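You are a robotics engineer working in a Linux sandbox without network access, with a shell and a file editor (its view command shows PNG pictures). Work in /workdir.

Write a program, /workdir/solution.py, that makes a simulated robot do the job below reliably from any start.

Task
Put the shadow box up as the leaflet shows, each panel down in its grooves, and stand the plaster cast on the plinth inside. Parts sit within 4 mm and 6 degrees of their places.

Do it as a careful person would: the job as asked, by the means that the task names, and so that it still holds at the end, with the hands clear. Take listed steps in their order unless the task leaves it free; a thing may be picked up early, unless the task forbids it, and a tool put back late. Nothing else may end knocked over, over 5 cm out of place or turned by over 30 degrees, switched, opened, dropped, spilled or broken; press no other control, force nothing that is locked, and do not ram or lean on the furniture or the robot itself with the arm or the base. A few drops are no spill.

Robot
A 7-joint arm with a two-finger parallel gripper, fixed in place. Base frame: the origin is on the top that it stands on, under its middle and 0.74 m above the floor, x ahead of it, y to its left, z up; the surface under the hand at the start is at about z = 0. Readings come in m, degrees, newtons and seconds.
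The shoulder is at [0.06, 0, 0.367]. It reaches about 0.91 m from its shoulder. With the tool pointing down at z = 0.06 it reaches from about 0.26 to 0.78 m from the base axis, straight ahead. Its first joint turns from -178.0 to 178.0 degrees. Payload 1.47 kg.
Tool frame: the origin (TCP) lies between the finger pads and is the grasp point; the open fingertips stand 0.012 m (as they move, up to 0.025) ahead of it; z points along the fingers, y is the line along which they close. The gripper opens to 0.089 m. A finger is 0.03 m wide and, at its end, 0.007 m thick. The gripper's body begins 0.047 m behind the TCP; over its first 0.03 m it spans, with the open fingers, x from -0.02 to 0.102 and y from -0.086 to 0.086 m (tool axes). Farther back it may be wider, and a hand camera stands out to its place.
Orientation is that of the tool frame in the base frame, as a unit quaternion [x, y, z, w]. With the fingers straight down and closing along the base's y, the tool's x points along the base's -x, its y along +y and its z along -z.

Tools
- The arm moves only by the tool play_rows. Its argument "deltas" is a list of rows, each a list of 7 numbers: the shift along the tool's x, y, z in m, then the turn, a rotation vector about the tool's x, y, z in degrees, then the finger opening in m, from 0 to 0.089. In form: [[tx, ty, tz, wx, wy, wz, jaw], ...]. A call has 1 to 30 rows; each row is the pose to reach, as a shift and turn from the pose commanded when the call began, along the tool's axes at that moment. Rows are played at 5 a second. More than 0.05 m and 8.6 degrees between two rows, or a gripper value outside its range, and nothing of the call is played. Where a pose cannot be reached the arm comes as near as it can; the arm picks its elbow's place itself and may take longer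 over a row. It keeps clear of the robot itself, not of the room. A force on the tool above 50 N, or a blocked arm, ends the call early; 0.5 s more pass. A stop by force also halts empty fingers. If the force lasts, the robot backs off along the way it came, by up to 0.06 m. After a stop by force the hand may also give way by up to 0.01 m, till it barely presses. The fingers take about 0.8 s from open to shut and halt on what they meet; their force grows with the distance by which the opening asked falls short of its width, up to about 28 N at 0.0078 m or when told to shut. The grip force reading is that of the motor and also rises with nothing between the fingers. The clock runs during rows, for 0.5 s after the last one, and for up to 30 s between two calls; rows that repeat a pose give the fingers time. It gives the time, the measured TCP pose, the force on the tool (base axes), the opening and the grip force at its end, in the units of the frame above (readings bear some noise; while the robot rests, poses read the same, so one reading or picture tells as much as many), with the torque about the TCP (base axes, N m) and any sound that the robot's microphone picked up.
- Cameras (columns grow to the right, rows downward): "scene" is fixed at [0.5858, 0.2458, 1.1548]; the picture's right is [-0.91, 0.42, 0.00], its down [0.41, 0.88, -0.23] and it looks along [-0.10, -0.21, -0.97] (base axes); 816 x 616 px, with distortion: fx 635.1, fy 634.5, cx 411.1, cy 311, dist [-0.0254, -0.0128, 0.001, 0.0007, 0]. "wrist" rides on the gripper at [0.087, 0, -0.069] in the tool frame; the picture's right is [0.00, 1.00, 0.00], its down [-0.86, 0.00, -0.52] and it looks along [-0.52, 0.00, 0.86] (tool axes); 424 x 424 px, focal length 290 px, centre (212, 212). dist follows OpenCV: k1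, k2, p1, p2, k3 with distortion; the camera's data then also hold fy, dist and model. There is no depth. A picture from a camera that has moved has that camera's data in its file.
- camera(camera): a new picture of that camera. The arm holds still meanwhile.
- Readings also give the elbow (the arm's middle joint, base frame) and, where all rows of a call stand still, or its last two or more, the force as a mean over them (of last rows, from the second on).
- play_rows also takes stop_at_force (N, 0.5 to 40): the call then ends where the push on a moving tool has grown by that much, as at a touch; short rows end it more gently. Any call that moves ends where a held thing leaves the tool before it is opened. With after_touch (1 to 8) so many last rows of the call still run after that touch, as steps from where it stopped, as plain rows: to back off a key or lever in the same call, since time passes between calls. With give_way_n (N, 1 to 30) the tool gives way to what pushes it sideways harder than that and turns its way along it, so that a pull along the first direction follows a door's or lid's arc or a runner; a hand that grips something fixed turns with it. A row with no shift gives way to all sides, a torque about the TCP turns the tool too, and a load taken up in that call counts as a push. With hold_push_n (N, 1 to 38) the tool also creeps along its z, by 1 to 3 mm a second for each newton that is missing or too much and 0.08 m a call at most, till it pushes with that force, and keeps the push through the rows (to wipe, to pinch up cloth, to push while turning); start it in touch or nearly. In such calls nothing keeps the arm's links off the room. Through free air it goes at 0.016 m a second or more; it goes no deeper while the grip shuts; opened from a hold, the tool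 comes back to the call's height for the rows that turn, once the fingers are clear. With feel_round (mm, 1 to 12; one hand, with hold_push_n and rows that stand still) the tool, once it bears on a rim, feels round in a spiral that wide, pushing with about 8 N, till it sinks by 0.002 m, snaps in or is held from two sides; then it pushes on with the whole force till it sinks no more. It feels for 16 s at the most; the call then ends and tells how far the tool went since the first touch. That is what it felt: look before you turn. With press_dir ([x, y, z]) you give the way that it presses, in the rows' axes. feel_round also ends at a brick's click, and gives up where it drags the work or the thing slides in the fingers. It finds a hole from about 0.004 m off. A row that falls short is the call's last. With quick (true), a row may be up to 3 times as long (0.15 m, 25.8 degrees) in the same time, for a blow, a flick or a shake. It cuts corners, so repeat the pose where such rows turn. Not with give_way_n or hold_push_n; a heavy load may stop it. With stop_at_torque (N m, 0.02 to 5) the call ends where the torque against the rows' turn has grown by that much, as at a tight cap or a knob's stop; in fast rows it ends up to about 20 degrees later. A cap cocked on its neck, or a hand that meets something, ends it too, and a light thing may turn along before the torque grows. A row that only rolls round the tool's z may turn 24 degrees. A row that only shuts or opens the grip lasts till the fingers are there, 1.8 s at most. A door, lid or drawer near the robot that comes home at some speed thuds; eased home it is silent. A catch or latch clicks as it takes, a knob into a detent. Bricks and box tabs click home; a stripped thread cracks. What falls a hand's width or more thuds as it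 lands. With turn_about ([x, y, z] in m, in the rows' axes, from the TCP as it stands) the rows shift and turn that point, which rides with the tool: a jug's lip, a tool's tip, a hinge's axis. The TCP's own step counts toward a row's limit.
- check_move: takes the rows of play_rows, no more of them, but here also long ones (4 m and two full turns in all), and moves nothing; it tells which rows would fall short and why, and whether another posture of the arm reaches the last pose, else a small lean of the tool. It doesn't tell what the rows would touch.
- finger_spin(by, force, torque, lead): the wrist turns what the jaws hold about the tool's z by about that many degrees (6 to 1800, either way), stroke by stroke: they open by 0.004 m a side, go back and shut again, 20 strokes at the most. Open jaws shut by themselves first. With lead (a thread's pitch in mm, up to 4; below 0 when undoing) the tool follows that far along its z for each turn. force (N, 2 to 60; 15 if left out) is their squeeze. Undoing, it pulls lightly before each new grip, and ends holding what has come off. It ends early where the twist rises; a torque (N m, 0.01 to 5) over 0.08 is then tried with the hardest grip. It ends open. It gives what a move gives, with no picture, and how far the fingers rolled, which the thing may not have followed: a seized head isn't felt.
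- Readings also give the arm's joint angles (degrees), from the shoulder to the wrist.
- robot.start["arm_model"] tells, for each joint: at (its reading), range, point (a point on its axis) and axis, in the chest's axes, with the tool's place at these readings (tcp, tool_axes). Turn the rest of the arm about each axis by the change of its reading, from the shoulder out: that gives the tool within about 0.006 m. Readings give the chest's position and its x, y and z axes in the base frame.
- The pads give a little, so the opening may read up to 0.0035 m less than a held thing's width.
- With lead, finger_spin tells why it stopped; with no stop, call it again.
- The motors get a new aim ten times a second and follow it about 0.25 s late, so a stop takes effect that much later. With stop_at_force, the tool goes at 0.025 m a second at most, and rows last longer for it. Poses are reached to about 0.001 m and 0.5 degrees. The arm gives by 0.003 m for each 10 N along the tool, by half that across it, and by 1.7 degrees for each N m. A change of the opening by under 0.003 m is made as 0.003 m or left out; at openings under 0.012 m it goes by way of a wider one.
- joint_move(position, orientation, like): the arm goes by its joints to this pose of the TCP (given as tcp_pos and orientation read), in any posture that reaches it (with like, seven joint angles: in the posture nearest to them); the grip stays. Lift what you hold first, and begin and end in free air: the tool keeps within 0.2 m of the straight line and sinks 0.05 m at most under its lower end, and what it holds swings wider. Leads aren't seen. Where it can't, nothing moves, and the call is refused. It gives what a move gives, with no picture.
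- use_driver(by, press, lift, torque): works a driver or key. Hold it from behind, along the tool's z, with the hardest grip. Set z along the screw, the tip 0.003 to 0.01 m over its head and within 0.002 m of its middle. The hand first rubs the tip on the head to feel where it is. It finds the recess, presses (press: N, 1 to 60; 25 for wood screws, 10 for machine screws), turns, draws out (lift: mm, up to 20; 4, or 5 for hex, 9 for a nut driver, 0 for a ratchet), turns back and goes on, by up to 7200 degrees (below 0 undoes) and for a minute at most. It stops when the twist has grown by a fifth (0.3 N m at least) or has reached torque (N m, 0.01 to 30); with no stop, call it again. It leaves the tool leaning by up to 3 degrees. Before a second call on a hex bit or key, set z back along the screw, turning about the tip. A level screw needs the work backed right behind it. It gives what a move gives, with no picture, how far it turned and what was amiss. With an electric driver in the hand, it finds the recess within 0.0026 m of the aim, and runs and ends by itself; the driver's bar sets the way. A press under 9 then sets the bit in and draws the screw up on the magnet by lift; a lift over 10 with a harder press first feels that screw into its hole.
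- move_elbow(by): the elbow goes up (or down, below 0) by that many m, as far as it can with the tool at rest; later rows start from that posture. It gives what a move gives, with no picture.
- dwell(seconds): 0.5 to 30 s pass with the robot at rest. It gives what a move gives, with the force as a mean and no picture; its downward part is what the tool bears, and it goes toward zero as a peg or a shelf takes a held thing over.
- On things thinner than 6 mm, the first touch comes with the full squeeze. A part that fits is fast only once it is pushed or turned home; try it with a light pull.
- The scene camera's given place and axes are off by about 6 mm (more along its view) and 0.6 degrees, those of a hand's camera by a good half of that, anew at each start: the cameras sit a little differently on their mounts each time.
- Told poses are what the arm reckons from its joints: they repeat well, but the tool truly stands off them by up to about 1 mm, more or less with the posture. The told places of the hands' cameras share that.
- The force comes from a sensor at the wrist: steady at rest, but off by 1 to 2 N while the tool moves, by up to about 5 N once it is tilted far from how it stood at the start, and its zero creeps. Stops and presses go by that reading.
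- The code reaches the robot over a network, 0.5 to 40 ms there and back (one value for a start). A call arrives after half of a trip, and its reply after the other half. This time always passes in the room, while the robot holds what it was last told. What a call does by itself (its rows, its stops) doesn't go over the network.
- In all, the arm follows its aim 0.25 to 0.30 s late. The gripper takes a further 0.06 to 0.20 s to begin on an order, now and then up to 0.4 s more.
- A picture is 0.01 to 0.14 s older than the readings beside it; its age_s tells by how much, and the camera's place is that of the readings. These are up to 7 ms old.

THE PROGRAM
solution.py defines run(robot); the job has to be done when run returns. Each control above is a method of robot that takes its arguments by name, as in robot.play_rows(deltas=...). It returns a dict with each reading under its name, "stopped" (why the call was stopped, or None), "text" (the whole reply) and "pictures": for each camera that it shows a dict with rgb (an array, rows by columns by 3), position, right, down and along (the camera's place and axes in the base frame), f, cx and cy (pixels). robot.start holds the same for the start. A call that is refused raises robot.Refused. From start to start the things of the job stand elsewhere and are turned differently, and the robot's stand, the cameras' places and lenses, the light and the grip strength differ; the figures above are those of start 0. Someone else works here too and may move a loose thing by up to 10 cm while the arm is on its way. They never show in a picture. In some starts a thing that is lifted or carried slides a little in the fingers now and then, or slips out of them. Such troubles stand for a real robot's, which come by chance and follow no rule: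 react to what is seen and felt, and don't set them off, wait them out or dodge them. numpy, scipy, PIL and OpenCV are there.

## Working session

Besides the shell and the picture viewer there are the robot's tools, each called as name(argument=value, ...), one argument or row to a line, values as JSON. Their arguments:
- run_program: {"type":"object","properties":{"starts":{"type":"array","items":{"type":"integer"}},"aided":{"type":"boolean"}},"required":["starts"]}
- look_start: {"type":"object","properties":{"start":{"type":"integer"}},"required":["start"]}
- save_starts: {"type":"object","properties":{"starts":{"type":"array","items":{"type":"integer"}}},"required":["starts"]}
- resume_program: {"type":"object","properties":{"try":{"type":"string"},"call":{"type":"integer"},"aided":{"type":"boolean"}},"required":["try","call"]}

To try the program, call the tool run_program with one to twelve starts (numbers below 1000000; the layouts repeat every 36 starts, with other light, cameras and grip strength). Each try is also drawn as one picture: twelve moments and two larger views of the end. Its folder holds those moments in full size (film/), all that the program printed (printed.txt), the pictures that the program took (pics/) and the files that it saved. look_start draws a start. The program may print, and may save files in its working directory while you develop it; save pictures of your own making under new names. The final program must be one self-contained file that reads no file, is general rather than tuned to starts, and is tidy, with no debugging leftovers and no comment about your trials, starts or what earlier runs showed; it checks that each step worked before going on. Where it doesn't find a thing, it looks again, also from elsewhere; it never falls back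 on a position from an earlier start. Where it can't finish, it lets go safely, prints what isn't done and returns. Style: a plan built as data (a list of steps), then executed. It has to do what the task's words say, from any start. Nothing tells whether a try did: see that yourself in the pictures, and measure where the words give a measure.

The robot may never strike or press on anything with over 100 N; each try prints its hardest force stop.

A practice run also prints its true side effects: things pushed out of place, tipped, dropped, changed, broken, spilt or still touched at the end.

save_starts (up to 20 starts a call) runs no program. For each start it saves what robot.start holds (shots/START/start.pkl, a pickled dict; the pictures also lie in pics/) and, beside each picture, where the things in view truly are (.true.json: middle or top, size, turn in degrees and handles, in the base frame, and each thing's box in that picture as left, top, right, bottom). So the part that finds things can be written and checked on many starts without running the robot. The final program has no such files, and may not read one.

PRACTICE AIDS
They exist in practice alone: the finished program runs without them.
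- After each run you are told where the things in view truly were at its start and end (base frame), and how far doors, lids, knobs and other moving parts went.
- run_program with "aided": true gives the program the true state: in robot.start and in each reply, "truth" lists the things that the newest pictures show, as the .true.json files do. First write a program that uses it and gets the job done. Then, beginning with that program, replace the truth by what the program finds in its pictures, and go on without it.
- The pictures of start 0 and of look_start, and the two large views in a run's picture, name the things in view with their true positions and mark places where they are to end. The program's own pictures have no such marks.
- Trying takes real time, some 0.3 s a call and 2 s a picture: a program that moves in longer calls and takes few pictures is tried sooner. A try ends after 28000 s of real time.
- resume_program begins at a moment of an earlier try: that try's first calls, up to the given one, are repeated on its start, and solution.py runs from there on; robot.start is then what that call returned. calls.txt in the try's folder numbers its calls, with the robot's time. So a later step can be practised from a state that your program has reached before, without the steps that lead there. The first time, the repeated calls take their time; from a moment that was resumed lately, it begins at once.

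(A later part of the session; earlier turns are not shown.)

```bash
cd /workdir && cat src/50_bench.py src/60_planner.py
```

```text
# ---------------------------------------------------------------- what stands where

class Thing:
    """Something on the table. Its pose is None while it is missing; step is the step that it has fulfilled."""

    def __init__(self, kind, frame=None):
        self.kind, self.pose, self.step, self.views, self.astray = kind, frame, None, [], False

    @property
    def solid(self):
        return self.kind.shape, self.pose

    @property
    def middle(self):
        return apply(self.pose, self.kind.middle)


def near(kind, frame, place, metres, degrees):
    """Whether a part at this pose sits at that place, in any of the turns that leave it the same."""
    if np.linalg.norm(apply(frame, kind.middle) - apply(place, kind.middle)) > metres:
        return False
    if len(kind.turns) == len(ROUND):
        return tilt(inv(place) @ frame) < degrees
    return any(np.linalg.norm(untwist(inv(place @ spin) @ frame)[3:]) < degrees * DEG for spin in kind.turns)


def likenesses(thing):
    """The turns of a thing that look much the same; a post that lies may also be the other way round."""
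    kind = thing.kind
    if kind in POSTS and tilt(thing.pose) > 40:
        return kind.twins + [pose(2 * kind.middle) @ turn("x", 180) @ way for way in kind.twins]
    return kind.twins


class Bench:
    """All that is known of the things on the table."""

    def __init__(self):
        self.floor, self.leaflet = Thing(FLOOR), Thing(LEAFLET)
        self.parts = [Thing(kind) for kind in KIT]
        self.fixtures = [Thing(STAND, np.eye(4))]
        self.boards, self.grey = [], None

    def others(self, *but):
        things = [*self.fixtures, self.leaflet, self.floor, *self.parts]
        return [thing for thing in things if thing.pose is not None and thing not in but]

    def solids(self, *but):
        return [thing.solid for thing in self.others(*but)]

    def obstacles(self, *but):
        return np.concatenate([apply(thing.pose, thing.kind.skin) for thing in self.others(*but)])

    def ground(self, points):
        """The height of the table or board under each point."""
        heights = np.zeros(len(points))
        for frame, half in self.boards:
            heights[(abs(apply(inv(frame), points)[:, :2]) < half).all(1)] = BOARD_TOP
        return heights

    def on_table(self, points):
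        """Which points lie among the things that stand on the table, and so surely over it."""
        outlines = [apply(frame, np.c_[rectangle(*2 * half), np.zeros(4)]) for frame, half in self.boards]
        outlines += [apply(thing.pose, thing.kind.shape.corners) for thing in (self.floor, self.fixtures[0])]
        sides = ConvexHull(np.concatenate(outlines)[:, :2]).equations
        return (points[..., :2] @ sides[:, :2].T + sides[:, 2]).max(-1) < 0

    def built(self):
        return [part for part in self.parts if part.step]

    def undone(self):
        return [step for step in PLAN if all(part.step is not step for part in self.parts)]

    def move_floor(self, frame):
        for part in self.built():
            part.pose = frame @ inv(self.floor.pose) @ part.pose
        self.floor.pose = frame

    def identify(self, thing, views, leeway, ways):
        """Fits a thing to the views in each of these turns, which look alike, and gives the best fit."""
        if thing.kind in PANELS and tilt(thing.pose) < 5:
            leeway = leeway * [1, 1, 0.05, 0.5, 0.1, 1]
        axes = upright(thing.middle, heading(thing.pose[:3, 0]))
        return max((fit(views, [(thing.kind.shape, thing.pose @ way)], leeway, self.solids(thing), axes) for way in ways),
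                   key=lambda result: result.score)

    def calibrate(self, views):
        """Fits the floor and the camera's seat on the hand together, beginning from several seats."""
        mount_error, outcomes = views[0].mount_error, []
        for x, y in itertools.product((-4 * MM, 0, 4 * MM), repeat=2):
            mount_error[:] = shift(x, y)
            result = fit(views, [self.floor.solid], spread((5, 5, 0.3), (0.03, 0.03, 2)),
                         mount_leeway=spread((2.5, 2.5, 5), (0.4, 0.4, 0.4)), widths=(6, 4, 2.5, 1.5, 0.9, 0.6))
            outcomes.append((result, mount_error.copy()))
        result, mount_error[:] = max(outcomes, key=lambda outcome: outcome[0].score)
        trace("cal", result, mount_error, [round(outcome[0].share, 2) for outcome in outcomes])
        self.floor.pose = result.pose
        self.floor.pose = self.identify(self.floor, views, spread((1, 1, 0.05), (0.02, 0.02, 0.3)), FLOOR.twins).pose

    def find(self, finder, thing, spots, fallen=False):
        """Searches for a missing thing and notes its pose if it shows."""
        kind = thing.kind
        ways = kind.rests + kind.falls if fallen else kind.rests
        frame, merit = finder.locate(kind, ways, spots, 2.0 if fallen else 0.6)
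        trace("find", kind.name, float(merit), frame)
        if merit < 0.35:
            return
        thing.pose = frame
        if kind in PANELS and not fallen:
            thing.pose = upright((*frame[:2, 3], kind.rests[0][0][2, 3]), heading(frame[:3, 0]))
        if kind is FLOOR:
            thing.pose = upright((*frame[:2, 3], FLOOR_TOP), heading(frame[:3, 0]))
            thing.pose = self.identify(thing, finder.views, spread((5, 5, 0.1), (0.02, 0.02, 2)), kind.twins).pose
        elif kind is not LEAFLET:
            result = self.identify(thing, finder.views, spread((3, 3, 3), (3, 2, 3)), likenesses(thing))
            trace("   fit", result, result.pose)
            thing.pose = result.pose if result.share > 0.35 and (not fallen or finder.free(kind, result.pose[None])[0]) else None
        if thing.pose is not None and kind in PANELS and thing.pose[2, 2] < 0:
            thing.pose = thing.pose @ pose(2 * kind.middle) @ turn("x", 180)
        if thing.pose is not None:
            finder.add(thing.solid)
            thing.views, thing.astray = finder.views if fallen else [], fallen

    def add_fixtures(self, finder, kind):
        """Notes the holders of the panels, the blocks under the roof or the rack of the posts, once those have been found."""
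        fixtures = []
        standing = [part for part in self.parts if part.pose is not None]
        for part in standing:
            if kind is WHITE_PANEL and part.kind in PANELS or kind is part.kind is ROOF:
                ground = upright(part.middle * [1, 1, 0], heading(part.pose[:3, 0]))
                fixtures += [Thing(BLOCK if kind is ROOF else HOLDER, ground @ shift(side * part.kind.skin[:, 0].max()))
                             for side in (-0.6, 0.6)]
        feet = np.array([part.middle * [1, 1, 0] for part in standing if part.kind in POSTS])
        if kind is CORNER_POST and len(feet) == 4:
            fixtures.append(Thing(RACK, upright(feet.mean(0), heading(np.linalg.svd(feet - feet.mean(0))[2][0]))))
        for fixture in fixtures:
            self.fixtures.append(fixture)
            finder.add(fixture.solid)

    def find_boards(self, finder):
        ticks = np.arange(-1, 1, 0.005)
        points = np.stack(np.meshgrid(ticks, ticks, [BOARD_TOP]), -1).reshape(-1, 3)
        votes = np.zeros(len(points))
        for scan in finder.scans:
            scan.prepare(BOARD)
            votes += scan.coloured(points) * (np.linalg.norm(points - scan.view.camera[:3, 3], axis=1) < 0.9)
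        blue = cv2.morphologyEx(np.uint8(votes > 0).reshape(len(ticks), -1), cv2.MORPH_OPEN, np.ones((3, 3)))
        blue = cv2.morphologyEx(blue, cv2.MORPH_CLOSE, np.ones((9, 9)))
        for outline in sorted(cv2.findContours(blue, cv2.RETR_EXTERNAL, cv2.CHAIN_APPROX_SIMPLE)[0], key=cv2.contourArea)[-2:]:
            middle, size, yaw = cv2.minAreaRect(np.float32(ticks[outline]))
            self.boards.append((upright((*middle, 0), yaw), np.array(size) / 2))
            trace("board", *self.boards[-1])

    def take_stock(self, views):
        """Finds the parts as they are laid out."""
        finder = Finder(views, self.grey, self.solids())
        self.find(finder, self.leaflet, spots_near(self.floor.middle, 0.65))
        for part in self.parts:
            self.find(finder, part, spots_near(self.floor.middle, 0.62))
            self.add_fixtures(finder, part.kind)
        self.find_boards(finder)

    def review(self, views, spots):
        """Checks the parts that may have moved against new views, and searches these spots for all that are missing."""
        for part in self.parts:
            if part.pose is not None and (not part.step or part.kind in (CAST, RAIL, ROOF)):
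                result = fit(views, [part.solid], spread((2, 2, 1), (0.5, 0.5, 1)), self.solids(part))
                trace("review", part.kind.name, result, inv(part.pose) @ result.pose)
                if result.sought > 18 and result.share < (0.6 if part.step and part.kind is not CAST else 0.35):
                    part.pose = part.step = None
                elif result.sought > 80 and not part.step and apart(result.pose, part.pose, 4, 3) > 1:
                    part.pose, part.views = result.pose, []
        finder = Finder(views, self.grey, self.solids())
        for part in self.parts:
            if part.pose is None:
                self.find(finder, part, spots, fallen=True)
                self.judge(part)

    def judge(self, part):
        """Notes which step a part fulfils as it stands, if any, and gives that step."""
        part.step = None
        if part.pose is not None:
            part.step = next((step for step in self.undone() if step.kind is part.kind
                              and near(part.kind, part.pose, self.floor.pose @ step.place, 4 * MM, 6)), None)
        if part.step:
            part.pose, part.views = self.floor.pose @ part.step.place, []
        return part.step


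# ---------------------------------------------------------------- choosing grips and ways

def approach(tool, distance):
    """The pose from which the hand comes to this one: from above, and the last of the way along the fingers."""
    along = min(distance, 0.065)
    return shift(z=distance - along) @ tool @ shift(z=-along)


def over(place, height, yaw, lean):
    """A pose for looking at a place from above, within the arm's easy reach; the yaw counts from the way out to it."""
    return turn("z", heading(place)) @ hand_pose((np.clip(np.hypot(*place[:2]), 0.35, 0.72), 0, height), yaw, lean)


def squared(part):
    """The part's pose as the jaws will take it: a round part's y is level."""
    if part.kind not in (PLINTH, CAST):
        return part.pose
    z = part.pose[:3, 2]
    y = unit(np.cross(UP, z)) if tilt(part.pose) > 6 else unit(np.cross(z, [1, 0, 0]))
    return pose(part.pose[:3, 3], np.c_[np.cross(y, z), y, z])


def level(tool, middle, most):
    """Turns a grip about the part's middle till the jaws close level, if that takes at most so many degrees."""
    roll = np.degrees(np.arcsin(np.clip(tool[2, 1], -1, 1)))
    if abs(roll) > most:
        return tool
    axis = unit(np.cross(tool[:3, 1], UP))
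    return pose(middle) @ twist(np.r_[0, 0, 0, -roll * DEG * axis]) @ pose(-middle) @ tool


def room(solids, obstacles):
    """How far the obstacle points keep from the solids, up to 3 cm."""
    least = 0.03
    for shape, frame in solids:
        low, high = shape.bounds()
        points = apply(inv(frame), obstacles)
        least = shape.distance(points[((points > low - least) & (points < high + least)).all(1)]).min(initial=least)
    return least


def settled(kind, frame):
    """The pose with the same axes in which a thing rests on the table at the origin."""
    frame = pose(axes=frame[:3, :3]) @ pose(-kind.middle)
    return shift(z=-apply(frame, kind.skin)[:, 2].min()) @ frame


class Grip:
    """A hold on a particular part, with the opening to come in with."""

    def __init__(self, part, hold, gap):
        self.part, self.hold, self.opening = part, hold, min(hold.span + 2 * gap, 0.089)

    def tool(self):
        kind = self.part.kind
        most_roll = 0 if kind in PANELS else 20 if kind in (*POSTS, CAST) else 6
        return level(squared(self.part) @ self.hold.way_in, self.part.middle, most_roll)


class Planner:
    def __init__(self, arm, bench):
        self.arm, self.bench = arm, bench
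        self.failed = []

    def awkwardness(self, tool, opening, obstacles, rise=0.11, most_strain=EASY, most_dip=0.0):
        """The cost of bringing the tool to this pose; infinite if it can't be done."""
        hand = hand_shape(round(opening, 3))
        corners = apply(tool, hand.corners)
        dip = max(0, (self.bench.ground(corners) + 0.5 * MM - corners[:, 2]).max())
        if tool[2, 2] > -0.4 or dip > most_dip:
            return np.inf
        nearby, least = obstacles[np.linalg.norm(obstacles[:, :2] - tool[:2, 3], axis=1) < 0.3], np.inf
        for back in (0, 0.015, 0.03, 0.05, 0.075, 0.11):
            least = min(least, room([(hand, approach(tool, back))], nearby))
            if least < 0.7 * MM:
                return np.inf
        strain, postures = self.arm.kinematics.plan(approach(tool, rise), tool)
        if strain > most_strain:
            return np.inf
        forearm = self.arm.kinematics.forearm(postures[-1])
        if min(forearm[:, 2].min(), cdist(forearm, obstacles[np.hypot(*obstacles[:, :2].T) > 0.13]).min()) < 0.075:
            return np.inf
        return strain + 3 * max(0, 1 - least / 0.012) ** 2 + 1.5 * dip / MM

    def rate(self, part, hold, obstacles):
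        """The cost of taking a part like this, with the fingers coming in closer to it where there is little room."""
        for extra, gap in enumerate((part.kind.gap, (part.kind.gap + 2.5 * MM) / 2, 2.5 * MM)):
            grip = Grip(part, hold, gap)
            tool = grip.tool()
            cost = self.awkwardness(tool, grip.opening, obstacles, most_dip=3 * MM * (part.kind is RAIL)) + extra * 0.7
            if np.isfinite(cost):
                break
        if np.isfinite(cost) and (room([(hand_shape(round(grip.opening, 3)), hold.way_in)], part.kind.skin) < 0.5 * MM
                                  or room([(bite_shape(grip.opening, hold.width), tool)], obstacles) < 0):
            cost = np.inf
        return cost + 4 * sum(apart(other, tool, 15, 25) < 1 for other in self.failed), grip

    def goal(self, step, part, in_hand, opening, known=None):
        """The cheapest of the turns in which the part may go to its place; a post may be parked there turned wrongly."""
        obstacles, known = self.bench.obstacles(part), {} if known is None else known
        ways = [(0, spin) for spin in step.kind.turns]
        if step.kind in POSTS:
            ways += [(8 if tilt(part.pose) < 40 else 2, spin) for spin in step.kind.twins[1:]]
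        least, best = np.inf, step.place
        for cost, spin in ways:
            if cost < least - 0.2:
                tool = self.bench.floor.pose @ step.place @ spin @ inv(in_hand)
                key = opening, *np.round(tool, 4).flat
                if key not in known:
                    known[key] = self.awkwardness(tool, opening, obstacles, max(0.11, step.kind.entry + 0.035), 2 * EASY)
                if cost + known[key] < least:
                    least, best = cost + known[key], step.place @ spin
        return least, best

    def choose(self, step, parts):
        """The easiest grip on one of these parts for a step, if there is any."""
        least, best = np.inf, None
        for part in parts:
            obstacles, known = self.bench.obstacles(part), {}
            for hold in step.kind.holds:
                if hold.cost > least - 0.2:
                    break
                cost, grip = self.rate(part, hold, obstacles)
                cost += hold.cost
                if cost < least - 0.2 and hold.direct:
                    cost += self.goal(step, part, inv(hold.on_part), grip.opening, known)[0]
                if cost < least - 0.2:
                    least, best = cost, grip
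        trace("choose", float(least), best and best.hold.way_in, best and best.opening, best and best.hold.direct)
        return best

    def berth(self, part, stance, opening, needs):
        """A free place nearby where a part can be set down in this stance and one tool pose of each group reached."""
        bench, here = self.bench, self.arm.tool[:3, 3]
        obstacles = bench.obstacles(part)
        flat = cKDTree(obstacles[:, :2])
        footprint = np.unique(np.round(apply(stance, part.kind.skin) * [1, 1, 0] / 0.012), axis=0) * 0.012
        spots = spots_near(here, 0.5)[::7]
        spots = spots[abs(np.hypot(*spots.T) - 0.48) < 0.17]
        places = []
        for yaw in range(0, 360, 20):
            points = np.c_[spots, np.zeros(len(spots))][:, None] + apply(turn("z", yaw), footprint)
            clearance = np.minimum(flat.query(points[..., :2], distance_upper_bound=0.08)[0].min(1), 0.08)
            ground = bench.ground(points.reshape(-1, 3)).reshape(len(spots), -1)
            for i in np.nonzero((clearance > 0.02) & bench.on_table(points).all(1) & (np.ptp(ground, axis=1) == 0))[0]:
                place = upright((*spots[i], ground[i, 0]), yaw) @ stance
                twisting = abs(wrap(heading((place @ needs[0][0])[:3, 1]) - heading(self.arm.tool[:3, 1])))
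                places.append((5 * np.linalg.norm(spots[i] - here[:2]) + 20 * (0.08 - clearance[i]) + twisting / 150, place))
        least, best = np.inf, None
        for cost, place in sorted(places, key=lambda way: way[0])[:900:3]:
            for tools in needs:
                if cost < least - 0.3:
                    cost += min(self.awkwardness(place @ tool, opening, obstacles) for tool in tools)
            if cost < least - 0.3:
                least, best = cost, place
        trace("berth", float(least), best, len(places))
        if best is None:
            raise Trouble(f"there is no room to set the {part.kind.name} down")
        return best

    def ways_out(self, part, obstacles):
        """Straight ways along which a part can be dragged, first those that leave most room for a grip on it."""
        shape, frame = part.solid
        skin = apply(frame, part.kind.skin)
        beside = obstacles[obstacles[:, 2] > skin[:, 2].min() + 5 * MM]
        grips = [Grip(part, hold, 4 * MM) for hold in part.kind.holds]
        hands = [(hand_shape(round(grip.opening, 3)), grip.tool()) for grip in grips if grip.tool()[2, 2] < -0.6]
        nearby = obstacles[np.linalg.norm(obstacles - part.middle, axis=1) < 0.45]
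        least, ways = min(room([part.solid], beside), 4 * MM) - MM, []
        axis = heading(frame[:3, np.ptp(part.kind.skin, axis=0).argmax()])
        for yaw in ENDS if part.kind is CAST else range(0, 360, 18):
            for step in range(1, 21):
                way = 0.01 * step * turn("z", axis + yaw)[:3, 0]
                for_part = room([(shape, pose(way) @ frame)], beside)
                if for_part < least or not self.bench.on_table(part.middle + way):
                    break
                if step in (3, 5, 7, 10, 13, 16, 20):
                    for_hand = max((room([(hand, pose(way) @ tool)], nearby) for hand, tool in hands[::len(hands) // 10 + 1]), default=0)
                    stretch = max(0, abs(np.hypot(*(part.middle + way)[:2]) - 0.5) - 0.17)
                    ways.append((0.001 * step + 0.3 * stretch - 3 * np.clip(for_hand, 0, 0.012) - 0.3 * for_part, way))
        return [way for _, way in sorted(ways, key=lambda way: way[0])]

    def clearing(self, part):
        """The tool's pose on top of a part that lies in a tight spot, and the way along which to drag it out."""
        skin, obstacles = apply(part.pose, part.kind.skin), self.bench.obstacles(part)
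        tippy = tilt(part.pose) < 10 and np.ptp(skin[:, 2]) > 0.06
        ways = [] if tippy else self.ways_out(part, obstacles)
        length = np.ptp(part.kind.skin, axis=0)
        extent = max(0, length.max() / 2 - 0.025) * part.pose[:3, length.argmax()] * (part.kind is not CAST)
        pads = np.c_[rectangle(0.03, 0.014), np.full(4, fingertip(0))]
        for ways, lean in itertools.product((ways[:6], ways[6:30:4]), (0, 20, 35, 50)):
            for way in ways:
                options = []
                for aside, share, yaw in itertools.product((0, 90, -90) if lean else (0,), (0, 0.5, -0.5, 1, -1), range(0, 360, 30)):
                    leaning = twist(np.r_[0, 0, 0, lean * DEG * turn("z", heading(way) + aside)[:3, 1]])
                    tool, spot = leaning @ hand_pose((0, 0, 0), heading(way) + yaw), part.middle + share * extent
                    tips = apply(tool, pads)
                    spot[2] = skin[np.hypot(*(skin - spot)[:, :2].T) < 0.012, 2].max(initial=spot[2])
                    tool = pose(spot - tips[tips[:, 2] < tips[:, 2].min() + 2 * MM].mean(0)) @ tool
                    cost = self.awkwardness(tool, 0, obstacles) + 2 * abs(share)
                    path = [(hand_shape(0), pose(s * way) @ tool) for s in np.linspace(0, 1, 10)]
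                    if np.isfinite(cost) and room(path, obstacles) > 2 * MM:
                        options.append((cost + self.awkwardness(pose(way) @ tool, 0, obstacles), tool))
                cost, tool = min(options, key=lambda option: option[0], default=(np.inf, None))
                if np.isfinite(cost):
                    return tool, way
        part.pose = None
        raise Trouble(f"there is no way to take the {part.kind.name}")

    def route(self, poses, held, in_hand):
        """Raises the poses of a straight way for the held part as far as the things in between ask."""
        target = poses[-1].copy()
        obstacles, hand = self.bench.obstacles(held), hand_shape(round(self.arm.opening, 3))

        def swept(tool):
            return [(hand, tool), *((held.kind.shape, shift(z=-sag) @ tool @ in_hand) for sag in (0, 0.02))]

        heights = []
        for tool in poses:
            tool[2, 3] = min(poses[0][2, 3], target[2, 3]) if tool is not poses[0] else tool[2, 3]
            nearby = obstacles[np.linalg.norm(obstacles[:, :2] - tool[:2, 3], axis=1) < 0.3]
            tool[2, 3] += max(0, 0.04 - apply(tool @ in_hand, held.kind.skin)[:, 2].min())
            while tool[2, 3] < 0.5 and room(swept(tool), nearby) < 0.025:
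                tool[2, 3] += 0.01
            heights.append(tool[2, 3])
        heights = maximum_filter1d(heights, 3)
        heights[-1] = max(heights[-1], target[2, 3])
        for tool, height in zip(poses, np.minimum(np.maximum.accumulate(heights), np.maximum.accumulate(heights[::-1])[::-1])):
            tool[2, 3] = height
        return poses + [target]
```

```bash
cd /workdir && cat src/70_job.py
```

```text
# ---------------------------------------------------------------- the job

CLEAR_HEIGHT = 0.23
MOST_WEIGHT = 3.0
SWEEP = -54, 80
RINGS = (1.5, (0, 180, 90, 270, 45, 225, 135, 315)), (2.9, (0, 180, 30, 210, 150, 330, 72, 252, 108, 288))
NUDGES = [(0, 0, 0), (0, 0, 0), (0, 0, 0.5), (0, 0, -0.5), (0, 0, 0), (0, 0, 0)] + [
    (radius * np.cos(angle * DEG), radius * np.sin(angle * DEG), 0) for radius, angles in RINGS for angle in angles]


class Job:
    def __init__(self, robot):
        self.arm, self.bench = Arm(robot), Bench()
        self.planner = Planner(self.arm, self.bench)
        self.grip = self.in_hand = self.origin = None

    @property
    def held(self):
        return self.grip and self.grip.part

    # ---- moving

    def check_hold(self):
        lost = "left the tool" in (self.arm.state["stopped"] or "")
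        if self.held and (lost or self.arm.opening < 0.8 * self.grip.hold.width - 1.7 * MM):
            trace("LOST", self.arm.state["text"])
            name, self.held.pose, self.grip = self.held.kind.name, None, None
            raise Trouble(f"the {name} slipped out of the fingers")

    def went(self, stopped):
        self.check_hold()
        if stopped:
            raise Trouble(f"the arm was stopped: {stopped}")

    def move(self, target, speed=0.2):
        self.went(self.arm.glide(target, speed))

    def touch(self, target, force, speed=0.025):
        """Goes towards a pose till something is met; tells whether it was."""
        stopped = self.arm.glide(target, speed, stop_at_force=force)
        self.check_hold()
        return bool(stopped)

    def headroom(self, tool):
        """The shift up that takes the hand and what it holds clear over all things."""
        points = np.r_[hand_shape(0.089).corners, [0.04 * UP]]
        if self.held:
            points = np.r_[points, apply(self.in_hand, self.held.kind.skin)]
        return max(0, CLEAR_HEIGHT - apply(tool, points)[:, 2].min()) * UP

    def aloft(self, tool):
        """The pose over this one from which the arm may swing, drawn in or out as its reach demands."""
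        rise, outward = self.headroom(tool), unit(tool[:3, 3] * [1, 1, 0])
        _, pull = min((self.arm.kinematics.plan(pose(rise + pull * outward) @ tool, tool)[0] + 25 * abs(pull), abs(pull), pull)
                      for pull in (0, -0.03, 0.03, -0.06, 0.06, -0.09, 0.1))[1:]
        return pose(rise + pull * outward) @ tool

    def rise(self, extra=0.0):
        """Takes the hand up clear of all things; at the end of the arm's reach it may fall a little short."""
        top = self.aloft(shift(z=extra) @ self.arm.aim)
        if top[2, 3] > self.arm.aim[2, 3] + 0.01:
            stopped = self.arm.glide(top, 0.2)
            self.went(stopped if self.arm.aim[2, 3] < top[2, 3] - 0.03 - extra else None)

    def pass_through(self, postures):
        for joints in postures:
            tool = self.arm.kinematics.forward(np.radians(joints))[0]
            with contextlib.suppress(Refusal):
                self.went(self.arm.reach(pose(self.headroom(tool)) @ tool, joints))

    def travel(self, target, *later):
        """Up, across by the joints and down to a pose, in a posture that also reaches the later poses."""
        arm, end = self.arm, self.aloft(target)
        self.rise()
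        joints = arm.kinematics.posture(end, target, *later)
        backward = max(map(arm.kinematics.backward, np.radians(np.linspace(arm.joints, joints, 7)[2:-2])))
        if abs(joints - arm.joints)[[2, 4]].max() > 100 or backward > ELBOW_ROOM + 0.008:
            trace("unwind", arm.joints, joints)
            self.pass_through(arm.stages(joints))
        elif abs(joints - arm.joints)[6] > 120 and max(arm.aim[2, 2], end[2, 2]) > -0.98:
            self.pass_through(np.linspace(arm.joints, joints, 4)[1:-1])
        try:
            self.went(arm.reach(end, joints))
        except Refusal:
            trace("REFUSED", end)
            poses = arm.line(end, target, *later)
            if arm.can_follow(poses):
                self.went(arm.follow(poses))
            else:
                self.pass_through(arm.stages(joints))
                self.went(arm.reach(end, joints))
        if not np.allclose(end, target):
            self.move(target)

    def carry(self, target, *later):
        """Takes the held part to a pose by the straight way, or else by the joints."""
        poses = self.planner.route(self.arm.line(target, *later), self.held, self.in_hand)
        if self.arm.can_follow([*poses, *later]):
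            stopped = self.arm.follow(poses)
            self.check_hold()
            if not stopped:
                return
            trace("SHORT", self.arm.state["text"])
        trace("JOINTS")
        self.travel(target, *later)

    # ---- looking

    def look(self):
        view = self.arm.look()
        if self.held:
            self.held.pose = view.tool @ self.in_hand
        return view

    def look_round(self, azimuths, radius, height):
        """Views straight down from an arc about the robot."""
        self.arm.jaw = 0.089
        here = heading(self.arm.tool[:3, 3])
        self.rise(0.04)
        views = []
        for azimuth in sorted(azimuths, reverse=here > np.mean(azimuths)):
            self.travel(turn("z", azimuth) @ hand_pose((radius, 0, height), 0, 35))
            views.append(self.look())
        return views

    def survey(self):
        """Finds the floor, learns from it how the camera truly sits, and then finds the rest."""
        bench, views = self.bench, []
        for azimuths, radius, height in (((-25, 0, 25), 0.45, 0.54), ((-50, -15, 15, 50), 0.42, 0.48)):
            views += self.look_round(azimuths, radius, height)
            bench.grey = np.median(np.concatenate([tint(view.image)[:280:4, ::4].reshape(-1, 3) for view in views]), 0)
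            bench.find(Finder(views, bench.grey, bench.solids()), bench.floor, spots_near(np.zeros(2), 0.8))
            if bench.floor.pose is not None:
                break
        else:
            raise Trouble("the stage floor isn't to be seen")
        place, close = bench.floor.middle, []
        for yaw, lean, height in ((130, 0, 0.27), (45, 15, 0.265), (-45, 15, 0.265), (-130, 0, 0.27)):
            with contextlib.suppress(Refusal):
                self.travel(over(place, height, yaw, lean))
                close.append(self.look())
        bench.calibrate(views + close)
        views = self.look_round(heading(place) + np.linspace(*SWEEP, 6), 0.47, 0.54)
        bench.grey = np.median(np.concatenate([tint(view.image)[:280:4, ::4].reshape(-1, 3) for view in views]), 0)
        bench.take_stock(views + close)
        if len(bench.boards) == 2:
            across = unit(np.cross(UP, bench.boards[0][0][:3, 3] - bench.boards[1][0][:3, 3]))
            self.arm.kinematics.rear = -np.sign(across @ place) * across[None]

    def search(self, kind):
        """Looks the table over again, first near the hand and then everywhere, till no part of this kind is missing."""
        bench, spot = self.bench, self.arm.tool[:3, 3]
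        sweep = heading(bench.floor.middle) + np.array(SWEEP)
        azimuths = np.clip(heading(spot), *sweep + [20, -20]) + np.array([-20, 0, 20])
        bench.review(self.look_round(azimuths, np.clip(np.hypot(*spot[:2]) - 0.03, 0.44, 0.6), 0.46), spots_near(spot, 0.3))
        for count, radius, height in ((7, 0.44, 0.5), (8, 0.56, 0.45)):
            if any(part.kind is kind and part.pose is None for part in bench.parts):
                bench.review(self.look_round(np.linspace(*sweep, count), radius, height), spots_near(bench.floor.middle, 0.7))

    def measure(self, view, z_leeway):
        """Finds where the held part sits in the fingers; it may have slid. Tells whether it was made out well."""
        part, gripped = self.held, view.tool @ inv(self.grip.hold.on_part)
        result = fit([view], [part.solid], spread((2, 0.7, z_leeway), (0.5, 1.5, 0.5)), axes=view.tool)
        trace("held", result, inv(view.tool) @ result.move @ view.tool)
        far = spread((26, 0.6, 26), (0.4, 8 if part.kind is CAST else 4, 0.5))
        starts = slides(view, part.kind.shape, shift(z=-0.014) @ gripped, far)
        starts += [shift(z=-sag * MM) @ gripped for sag in range(7, 42, 7)]
        ways = [fit([view], [(part.kind.shape, start)], spread((2, 0.7, 3), (0.5, 1.5, 0.5)), axes=view.tool)
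                for start in (part.pose, *starts)]
        doubt = max(3, 0.15 * max(result.score, ways[0].score))
        trace("ways", round(result.score), [round(way.score) for way in ways])
        result = max((result, *ways), key=lambda way: way.score - doubt * (apart(way.pose, result.pose, 5, 4) > 1))
        trace("slid", result, inv(view.tool) @ result.pose @ inv(self.in_hand), round(result.score))
        part.pose, self.in_hand = result.pose, inv(view.tool) @ result.pose
        return result.share > 0.5

    def sight(self, view, step):
        """Where the floor stands as this view shows it, judged by all that is built on it."""
        bench = self.bench
        built = [bench.floor, *bench.built()]
        solids, others = [thing.solid for thing in built], bench.solids(*built)
        result = fit([view], solids, spread((1.2, 1.2, 0.05), (0.02, 0.02, 0.3)), others, widths=(2, 1.3, 0.9, 0.6), wide=False)
        trace("built", result, inv(bench.floor.pose) @ result.pose)
        if result.share < 0.5:
            wider = fit([view], solids, spread((8, 8, 0.05), (0.02, 0.02, 3)), others)
            trace("WIDER", wider, inv(bench.floor.pose) @ wider.pose)
            result = wider if wider.share > result.share + 0.15 else result
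        floor = result.pose if result.sought > 100 or view.tool[2, 2] < -0.9 else bench.floor.pose
        if result.sought > 80 and result.share > 0.5 and apart(floor, bench.floor.pose, 2.5, 1) > 1:
            trace("FLOOR MOVED")
            bench.move_floor(floor)
        if step.kind is CAST:
            plinth = next(part for part in built if part.kind is PLINTH)
            found = fit([view], [(PLINTH.shape, floor @ plinth.step.place)], spread((0.6, 0.6, 0.01), (0.01, 0.01, 0.01)),
                        bench.solids(plinth), axes=floor, wide=False)
            trace("plinth", found, untwist(inv(floor) @ found.move @ floor)[:2] / MM)
            return found.move @ floor if found.sought > 20 else floor
        return floor

    # ---- taking parts

    def refine(self, part, view, leeway, ways=(np.eye(4),)):
        """Fits a loose part to all its views, with a new one; if it isn't there, it counts as missing."""
        part.views = part.views + [view]
        result = self.bench.identify(part, part.views, leeway, ways)
        trace("pick", result, inv(part.pose) @ result.pose)
        if result.share < (0.5 if part.kind in (*POSTS, RAIL, ROOF) and len(part.views) == 1 else 0.35):
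            part.pose = None
            raise Trouble(f"the {part.kind.name} isn't where it was")
        part.pose = result.pose

    def confirm(self, part, view, tolerance=0.006):
        """Checks with a new view that a part still lies where it was just seen."""
        axes = upright(part.middle, heading(part.pose[:3, 0]))
        result = fit([view], [part.solid], spread((5, 5, 0.3), (0.3, 0.3, 1.5)), self.bench.solids(part), axes)
        trace("still", result, inv(part.pose) @ result.pose)
        moved = np.linalg.norm(apply(result.move, part.middle) - part.middle)
        if result.sought > 30 and (result.share < 0.3 or moved > tolerance):
            part.pose = None
            self.move(approach(self.arm.aim, 0.05))
            raise Trouble(f"the {part.kind.name} has been moved")

    def inspect(self, part):
        """Has a close look at a part from above."""
        self.arm.jaw = 0.089
        self.travel(over(part.middle, 0.27, 0, 20))
        view = self.look()
        self.confirm(part, view, 0.02)
        self.refine(part, view, spread((5, 5, 2), (2, 2, 5)))

    def candidates(self, step):
        """The loose parts that would do for a step; one that has gone astray comes first, as it may be in the way."""
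        parts = [part for part in self.bench.parts if part.kind is step.kind and not part.step and part.pose is not None]
        return [part for part in parts if part.astray] or parts

    def close_in(self, step):
        """Brings the hand over a part for a step and has a close look; gives the grip, if there is any."""
        grip = self.planner.choose(step, self.candidates(step))
        if grip is None:
            self.inspect(self.candidates(step)[0])
            grip = self.planner.choose(step, self.candidates(step))
        for _ in range(4):
            if grip is None:
                break
            self.arm.jaw = min(0.089, grip.opening + 0.02)
            above = approach(grip.tool(), 0.11)
            self.planner.failed.append(grip.tool())
            self.travel(above, grip.tool())
            part, before, view = grip.part, grip.part.pose, self.look()
            self.confirm(part, view, 0.02)
            self.refine(part, view, spread((5, 5, 2), (2, 2, 5)), likenesses(part))
            self.planner.failed.pop()
            cost, grip = self.planner.rate(part, grip.hold, self.bench.obstacles(part))
            if apart(before, part.pose, 15, 15) > 1 or not np.isfinite(cost):
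                grip = self.planner.choose(step, self.candidates(step))
            if grip and grip.part is part and apart(above, approach(grip.tool(), 0.11), 30, 20) < 1:
                self.move(approach(grip.tool(), 0.11))
                return grip
        return None

    def pick(self, grip):
        """Takes a part after a second, closer look and lifts it a little."""
        arm, part, hold = self.arm, grip.part, grip.hold
        arm.jaw = grip.opening
        self.went(arm.follow([approach(grip.tool(), 0.065), approach(grip.tool(), hold.clear)]))
        view = self.look()
        self.confirm(part, view)
        self.refine(part, view, spread((2, 2, 2), (1, 1, 1)))
        tool, part.views = grip.tool(), []
        self.planner.failed.append(tool)
        self.move(approach(tool, hold.clear))
        tare = arm.state["force"][2]
        if self.touch(tool, 7) and np.linalg.norm(arm.tool[:3, 3] - tool[:3, 3]) > 4 * MM:
            trace("met", untwist(inv(arm.tool) @ tool)[:3] / MM, arm.state["force"])
            part.pose = None
            self.withdraw(grip.opening)
            raise Trouble(f"the fingers met something on their way to the {part.kind.name}")
        if part.kind in (RAIL, ROOF):
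            self.confirm(part, self.look())
        arm.set_jaw(0)
        trace("grip", arm.opening, arm.state["force"])
        if not hold.width - 3.5 * MM < arm.opening < hold.span + 3.5 * MM or arm.opening < 2 * MM:
            self.withdraw(grip.opening)
            part.pose = None
            raise Trouble(f"the fingers missed the {part.kind.name}")
        part.astray = True
        slip = untwist(inv(arm.tool) @ squared(part) @ hold.way_in) * [1, 0, 1, 0, 1, 0]
        self.grip, self.in_hand, self.origin = grip, twist(slip) @ inv(hold.on_part), squared(part)
        if hold.span > hold.width:
            self.move(part.pose @ hold.raised, 0.05)
        self.move(shift(z=0.03) @ arm.aim, 0.04)
        trace("lift", arm.opening, tare - arm.state["force"][2])
        if arm.opening > hold.width + 3.5 * MM or tare - arm.state["force"][2] > MOST_WEIGHT:
            self.touch(shift(z=-0.03) @ arm.aim, 5)
            part.pose = None
            self.withdraw(grip.opening)
            raise Trouble(f"something else came up with the {part.kind.name}")
        self.planner.failed.pop()

    def drag(self, part):
        """Draws a part out of a tight spot with the fingertips on top of it."""
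        arm, (tool, way) = self.arm, self.planner.clearing(part)
        trace("drag", tool, way / MM)
        arm.jaw = 0
        self.travel(approach(tool, 0.1), tool)
        view, before = self.look(), part.middle
        self.confirm(part, view, 0.02)
        self.refine(part, view, spread((4, 4, 2), (2, 2, 4)))
        tool = pose((part.middle - before) * [1, 1, 0]) @ tool
        self.move(approach(shift(z=0.01) @ tool, 0.065))
        self.touch(shift(z=0.01) @ tool, 5)
        if self.touch(shift(z=-0.01) @ tool, 4, 0.015):
            arm.glide(pose(way) @ arm.aim, 0.025, hold_push_n=4, press_dir=(-arm.aim[2, :3]).tolist())
        part.pose = None
        self.move(shift(z=0.01) @ arm.aim)
        self.move(approach(arm.aim, 0.1))

    # ---- putting parts down

    def withdraw(self, opening):
        """Opens the jaws and draws the hand back."""
        self.grip, start = None, self.arm.aim
        self.arm.set_jaw(opening)
        stopped = self.arm.follow([start @ shift(z=-0.015 * i) for i in range(1, 5)] + [approach(start, 0.09)])
        self.went(stopped if np.linalg.norm(self.arm.tool[:3, 3] - start[:3, 3]) < 0.055 else None)

    def set_down(self, tool):
        """Carries the held part to where the tool has this pose and lowers it till it rests; tells whether it got there."""
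        self.carry(shift(z=0.06) @ tool, tool)
        self.touch(shift(z=-0.02) @ tool, 5)
        self.held.pose = self.arm.tool @ self.in_hand
        trace("set down", untwist(inv(self.arm.tool) @ tool)[:3] / MM)
        return self.arm.tool[2, 3] - tool[2, 3] < 6 * MM

    def stance(self):
        """The way of standing or lying on the table in which the held part leaves the hand most nearly upright."""
        kind, tool = self.held.kind, inv(self.in_hand)
        may_lie = kind in POSTS or kind is CAST and not self.grip.hold.direct
        lying = [turn(axis, 90 * side) for axis in "xy" for side in (1, -1) if may_lie]
        return settled(kind, min([*lying, np.eye(4)], key=lambda stance: (stance @ tool)[2, 2]))

    def put_back(self):
        """Returns a post to where it was taken from, if it goes in there; any other part is set down on a free place."""
        part, opening, tool = self.held, self.grip.opening, inv(self.in_hand)
        back = self.origin @ tool
        returnable = part.kind in POSTS and np.isfinite(self.planner.awkwardness(back, opening, self.bench.obstacles(part)))
        if not (returnable and self.set_down(back)):
            self.set_down(self.planner.berth(part, self.stance(), opening, [[tool]]) @ tool)
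        part.pose = None
        self.withdraw(opening)

    def let_down(self):
        """Lowers the held part where it is till it rests, and lets go."""
        lowest = apply(self.arm.aim @ self.in_hand, self.held.kind.skin)[:, 2].min()
        self.touch(shift(z=-lowest) @ self.arm.aim, 4)
        self.withdraw(self.grip.opening)

    def shift_grip(self, stance, hold):
        """Stands the held panel on the table and moves the opened jaws along it to another hold."""
        arm, part, gap = self.arm, self.held, 6 * MM
        place = self.planner.berth(part, settled(part.kind, stance), 0.016, [[inv(self.in_hand)], [hold.on_part]])
        self.set_down(place @ inv(self.in_hand))
        self.grip, part.pose = None, place
        arm.set_jaw(hold.width + 2 * gap)
        tool, top = place @ hold.on_part, apply(place, part.kind.skin)[:, 2].max()
        yaw = heading(tool[:3, 1]) + 90
        self.move(hand_pose((*arm.aim[:2, 3], top - 0.02), yaw), 0.04)
        self.move(hand_pose(tool[:3, 3], yaw), 0.06)
        self.move(tool, 0.04)
        arm.set_jaw(0)
        self.grip, self.in_hand = Grip(part, hold, part.kind.gap), inv(hold.on_part)
        trace("shifted", arm.opening)
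        self.move(shift(z=0.03) @ arm.aim, 0.04)

    def regrip_panel(self):
        """Brings the jaws to the usual hold on a panel's top edge, by way of a corner if they are on a side."""
        tool, end = inv(self.in_hand), self.held.kind.skin[:, 0].max()
        side, facing = np.sign(tool[0, 3]), -np.sign(tool[1, 1])
        if tool[2, 2] > -0.45 or tool[2, 3] < -0.04:
            corner = hand_pose((side * (end - 0.02), 0, -0.02), 90 - 90 * facing, -45 * side * facing)
            self.shift_grip(turn("y", -90 * side), Hold(corner, 4, 0, direct=False))
        self.shift_grip(np.eye(4), next(hold for hold in self.held.kind.holds if hold.on_part[1, 1] * facing < 0))

    def lay_aside(self, step):
        """Lays the held part down where it can be taken with a hold that brings it into its place."""
        part, opening, stance = self.held, self.grip.opening, self.stance()
        later = (hold.on_part for hold in part.kind.holds if hold.direct and (stance @ hold.on_part)[2, 2] < -0.6
                 and apply(stance @ hold.on_part, hand_shape(opening).corners)[:, 2].min() > MM
                 and np.isfinite(self.planner.goal(step, part, inv(hold.on_part), opening)[0]))
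        now = [self.grip.hold.on_part]
        place = self.planner.berth(part, stance, opening, [now, list(itertools.islice(later, 3)) or now])
        self.set_down(place @ inv(self.in_hand))
        self.withdraw(opening)

    def lower(self, goal):
        """Lowers the held part towards its place till it bears on something; gives how far it then stands above it."""
        arm, kind = self.arm, self.held.kind
        home, foot = goal @ inv(self.in_hand), [0, 0, kind.skin[:, 2].min()]

        def height():
            trace("down", (apply(arm.tool @ self.in_hand, foot) - apply(goal, foot)) / MM, arm.state["force"], bool(arm.state["stopped"]))
            return apply(arm.tool @ self.in_hand, foot)[2] - apply(goal, foot)[2]

        self.move(shift(z=kind.entry + 0.025) @ home, 0.08)
        if self.touch(shift(z=kind.entry + 0.006) @ home, 5):
            return height()
        tare = arm.state["force"][2]
        if self.touch(shift(z=max(-0.002, kind.entry - 0.008)) @ home, 4, 0.01):
            return height()
        if kind.entry > 0.012 and arm.state["force"][2] - tare > 1.5:
            trace("CAUGHT", arm.state["force"][2] - tare)
            return kind.entry
        if not self.touch(shift(z=-0.008) @ home, 6) and kind in (RAIL, ROOF):
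            self.move(shift(z=kind.entry + 0.03) @ home, 0.05)
            raise Trouble(f"the {kind.name} finds nothing to rest on")
        return height()

    def seat(self, step):
        """Brings the held part into its place by sight and touch, lets go and checks how it sits."""
        kind, arm, bench, part = step.kind, self.arm, self.bench, self.held
        z_leeway, place, planned = 0.5 if kind is CAST else 2, None, inv(self.grip.hold.on_part)
        for attempt, (along, across, yaw) in enumerate(NUDGES):
            go = self.carry if place is None else lambda target, _: self.move(target, 0.08)
            if place is None:
                cost, place = self.planner.goal(step, part, planned, self.grip.opening)
                if attempt and not np.isfinite(cost):
                    raise Trouble(f"the {kind.name} has slid too far in the fingers")
            aside = pose(-0.04 * unit(place[:3, 3] * [1, 1, 0])) if kind in PANELS else np.eye(4)
            home = place @ inv(self.in_hand)
            go(shift(z=kind.entry + 0.038) @ bench.floor.pose @ aside @ home, bench.floor.pose @ home)
            view = self.look()
            well_seen = self.measure(view, z_leeway)
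            if kind in PANELS:
                slide = untwist(self.in_hand @ self.grip.hold.on_part)
                if (abs(slide) > spread((20, 5, 7), (3, 5, 3))).any() or not well_seen or attempt == 4:
                    trace("SLID", well_seen, self.in_hand @ self.grip.hold.on_part)
                    foot = (self.in_hand - inv(self.grip.hold.on_part))[0] @ [0, 0, -PANEL_HEIGHT * MM, 1]
                    self.in_hand = shift(x=np.clip(foot, -0.025, 0.025) * well_seen) @ inv(self.grip.hold.on_part)
                    self.regrip_panel()
                    place, planned = None, self.in_hand
                    continue
            elif apart(planned, self.in_hand, 12, 5) > 1:
                trace("REPLAN", inv(planned) @ self.in_hand)
                place, planned = None, self.in_hand
                continue
            goal = self.sight(view, step) @ place
            axes = upright(goal[:3, 3], heading((goal @ inv(self.in_hand))[:3, 1]) + 90)
            proud = self.lower(axes @ upright((along * MM, across * MM, 0), yaw) @ inv(axes) @ goal)
            if proud < 0.4 * kind.entry + 0.5 * MM:
                part.pose = goal
                self.withdraw(self.grip.opening)
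                if proud > 2 * MM and kind not in (PLINTH, CAST) and arm.tool[2, 2] < -0.99:
                    self.press_home(part, proud)
                return self.check(part)
            z_leeway = 2
            if abs(proud - kind.entry) < 0.008 and kind is not CAST and arm.tool[2, 2] < -0.9:
                self.in_hand = inv(arm.tool) @ shift(z=kind.entry + 0.3 * MM - proud) @ arm.tool @ self.in_hand
                z_leeway = 0.1
            self.move(shift(z=max(0.02, kind.entry + 0.03 - proud)) @ arm.aim, 0.05)
        raise Trouble(f"the {kind.name} doesn't go into its place")

    def press_home(self, part, proud):
        """Presses a part that stopped short down with a fingertip, and feels whether it is home then."""
        arm = self.arm
        top = apply(part.pose, [0, 0, part.kind.skin[:, 2].max()])
        tool = pose(top, arm.aim[:3, :3]) @ shift(y=3 * MM, z=-fingertip(0))
        self.move(shift(z=proud + 0.025) @ pose((*arm.aim[:2, 3], tool[2, 3]), tool[:3, :3]))
        arm.set_jaw(0)
        self.move(shift(z=proud + 0.01) @ tool)
        self.touch(shift(z=-0.008) @ tool, 10)
        proud = arm.tool[2, 3] - tool[2, 3]
        trace("press", proud / MM)
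        self.move(shift(z=0.025) @ arm.aim)
        arm.jaw = 0.05
        self.move(shift(z=0.04) @ arm.aim)
        if proud > 2.5 * MM:
            part.pose = shift(z=proud) @ part.pose
            raise Trouble(f"the {part.kind.name} sticks above its place")

    def check(self, part):
        """Notes whether a part that has just been put in is seen to sit in its place; a post's grooves show only from above."""
        self.refine(part, self.look(), spread((1, 1, 1), (0.5, 0.5, 1)), part.kind.twins[:4 if part.kind in POSTS else 1])
        if part.kind not in POSTS or self.arm.tool[2, 2] < -0.8:
            self.bench.judge(part)

    # ---- the plan

    def tackle(self, step):
        """Does the next thing that a step needs."""
        if self.held and self.held.kind in PANELS:
            self.regrip_panel()
        elif self.held:
            return self.put_back()
        elif any(part.kind is step.kind and part.pose is None for part in self.bench.parts):
            return self.search(step.kind)
        else:
            grip = self.close_in(step)
            if grip is None:
                return self.drag(self.candidates(step)[0])
            if self.bench.judge(grip.part):
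                return None
            self.pick(grip)
            if not grip.hold.direct:
                if step.kind not in PANELS:
                    return self.lay_aside(step)
                self.regrip_panel()
        self.seat(step)

    def work(self):
        """Carries out the plan; a step that didn't work out is tried again."""
        tries = dict.fromkeys(PLAN, 0)
        while self.bench.undone():
            step = self.bench.undone()[0]
            tries[step] += 1
            if tries[step] > 30:
                raise Trouble(f"the {step.name} couldn't be fitted")
            print("==", step.name)
            try:
                self.tackle(step)
            except Trouble as trouble:
                print(f"{step.name}: {trouble}")

    def stand_clear(self):
        """Puts back what is still held, or else lets it down on the spot, and raises the hand."""
        for release in (self.put_back, self.let_down):
            if self.held:
                with contextlib.suppress(Trouble):
                    release()
        with contextlib.suppress(Trouble):
            self.rise(0.04)


def run(robot):
    job = Job(robot)
    try:
        job.survey()
        job.work()
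    except Trouble as trouble:
        print(f"stopped: {trouble}")
    job.stand_clear()
    for step in job.bench.undone():
        print(f"not done: {step.name}")
```

```bash
cd /workdir && grep -n "LEAFLET" src/*.py | cut -c1-260; grep -h "find: leaflet" runs/0[56]*/trace.txt | cut -c1-120 | sort -k5 -n | head -40; cat runs/066_start405/printed.txt | head -20
```

```text
src/25_kit.py:179:LEAFLET = Kind("leaflet", Shape().prism(rectangle(420, 2), -297, 0), ((-0.08, 0.05), (-0.08, 0.06), (0.05, 1.0)),
src/35_finder.py:39:        known = np.any([self.owner == other.shape for other in (kind, LEAFLET, STAND, *(WOODEN if kind in WOODEN else ()))], 0)
src/50_bench.py:39:        self.floor, self.leaflet = Thing(FLOOR), Thing(LEAFLET)
src/50_bench.py:114:        elif kind is not LEAFLET:
  t44 v12 find: leaflet 0.5439 [ 194.62 -298.45 263.95 26.23 -16.63 -62.11]
  t46 v12 find: leaflet 0.5697 [ -83.11 -409.78 260.43 24.45 -23.12 -83.07]
  t48 v12 find: leaflet 0.6004 [ 188.43 -303.95 258.18 28.11 -17.73 -61.25]
  t43 v12 find: leaflet 0.6290 [-124.13 -416.62 259.18 25.4 -23.95 -88.31]
  t46 v12 find: leaflet 0.6294 [ -42.82 -395.07 259.74 25.07 -23.11 -83.31]
  t46 v12 find: leaflet 0.6629 [ 401.93 -490.74 261.06 25.28 -23.42 -87.34]
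  t47 v12 find: leaflet 0.6724 [ -81.87 -381.31 261.89 23.42 -25.11 -94.74]
  t44 v12 find: leaflet 0.6924 [ -81.39 -376.89 261.38 22.91 -25.52 -94.62]
  t48 v12 find: leaflet 0.7004 [ -42.38 -395.12 259.75 25.36 -23.13 -83.32]
  t46 v12 find: leaflet 0.7044 [-122.57 -420.81 260.67 24.6 -24.6 -88.13]
  t45 v12 find: leaflet 0.7402 [ -79.34 -406.65 263.47 19.34 -28.66 -99.24]
  t46 v12 find: leaflet 0.7439 [ -78.78 -413.5 262.56 21.86 -27.98 -100.28]
  t49 v12 find: leaflet 0.7471 [ 19.53 -365.47 260.34 24.75 -25.18 -91.59]
  t44 v12 find: leaflet 0.8071 [ 24.88 -364.88 262.12 24.33 -24.53 -92.01]
  t47 v12 find: leaflet 0.8153 [ -49.49 -462.27 261.88 24.46 -24.09 -86.11]
  t47 v12 find: leaflet 0.8468 [ -57.42 -389.39 262.39 22.91 -24.92 -93.52]
  t42 v12 find: leaflet 0.8485 [ -51.93 -465.43 259.1 24.99 -23.84 -86.44]
  t49 v12 find: leaflet 0.8683 [ -50.6 -460.05 261.76 23.93 -23.82 -84.21]
  t45 v12 find: leaflet 0.8695 [ -56.96 -387.46 263.3 21.86 -25.69 -92.27]
  t45 v12 find: leaflet 0.8745 [ 280.57 -310.17 260.77 29.32 -11.64 -45.1 ]
  t46 v12 find: leaflet 0.8811 [ -35.17 -402.46 260.48 25.31 -23.24 -80.8 ]
  t48 v12 find: leaflet 0.8907 [ -85.65 -394.19 263.81 23.25 -23.87 -85.46]
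  t49 v12 find: leaflet 0.8984 [ -86.8 -397.92 258.34 24.87 -24.09 -85.72]
  t44 v12 find: leaflet 0.8988 [ 280.71 -311.69 261.71 29.59 -11.25 -45.89]
  t47 v12 find: leaflet 0.9008 [ -30.92 -408.73 263. 26.09 -21.49 -81.52]
  t45 v12 find: leaflet 0.9028 [ -68.6 -385.11 260.28 22.54 -27.84 -101.08]
  t44 v12 find: leaflet 0.9155 [ 252.1 -355.79 262.5 28.96 -11.92 -46.11]
  t46 v12 find: leaflet 0.9221 [ -64.73 -381.47 262.13 21.12 -27.53 -100.41]
  t46 v12 find: leaflet 0.9235 [ -48.49 -415.12 260.18 24.79 -24.59 -92.52]
  t46 v12 find: leaflet 0.9403 [ -47.8 -408.98 262.07 23.59 -24.85 -92.59]
  t56 v12 find: leaflet 0.9413 [ 254.13 -359.72 260.39 29.23 -12.03 -45.97]
  t46 v12 find: leaflet 0.9590 [ -76.4 -435.72 258.67 23.67 -26.86 -99.64]
  t46 v12 find: leaflet 0.9821 [ -42.81 -448.51 261.4 23.28 -24.65 -94.53]
  t45 v12 find: leaflet 0.9876 [ 247.2 -362.27 261.39 28.45 -13.3 -45.07]
  t48 v12 find: leaflet 0.9942 [ -81.35 -438.11 259.79 25.45 -23.21 -87.86]
  t46 v12 find: leaflet 0.9973 [ -66.65 -457.48 260.82 26.63 -20.03 -72.15]
  t45 v12 find: leaflet 1.0004 [ -55.59 -410.32 258.65 25.99 -22.77 -84.29]
  t46 v12 find: leaflet 1.0050 [ -75.78 -436.39 261.74 23.09 -26.99 -99.11]
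  t44 v12 find: leaflet 1.0156 [ -43.77 -449.34 261.18 24.62 -25.09 -93.97]
  t42 v12 find: leaflet 1.0190 [ -68.06 -456.14 259.74 26.17 -20.55 -71.9 ]
back right post: there is no way to take the corner post
back right post: there is no way to take the corner post
back right post: there is no way to take the corner post
back right post: there is no way to take the corner post
back right post: there is no way to take the corner post
back right post: there is no way to take the corner post
back right post: there is no way to take the corner post
back right post: there is no way to take the corner post
back right post: there is no way to take the corner post
back right post: there is no way to take the corner post
back right post: the corner post isn't where it was
back right post: the corner post has been moved
stopped: the back right post couldn't be fitted
not done: back right post
not done: front left post
not done: front right post
not done: plinth
not done: plaster cast
not done: back panel
not done: red panel
```

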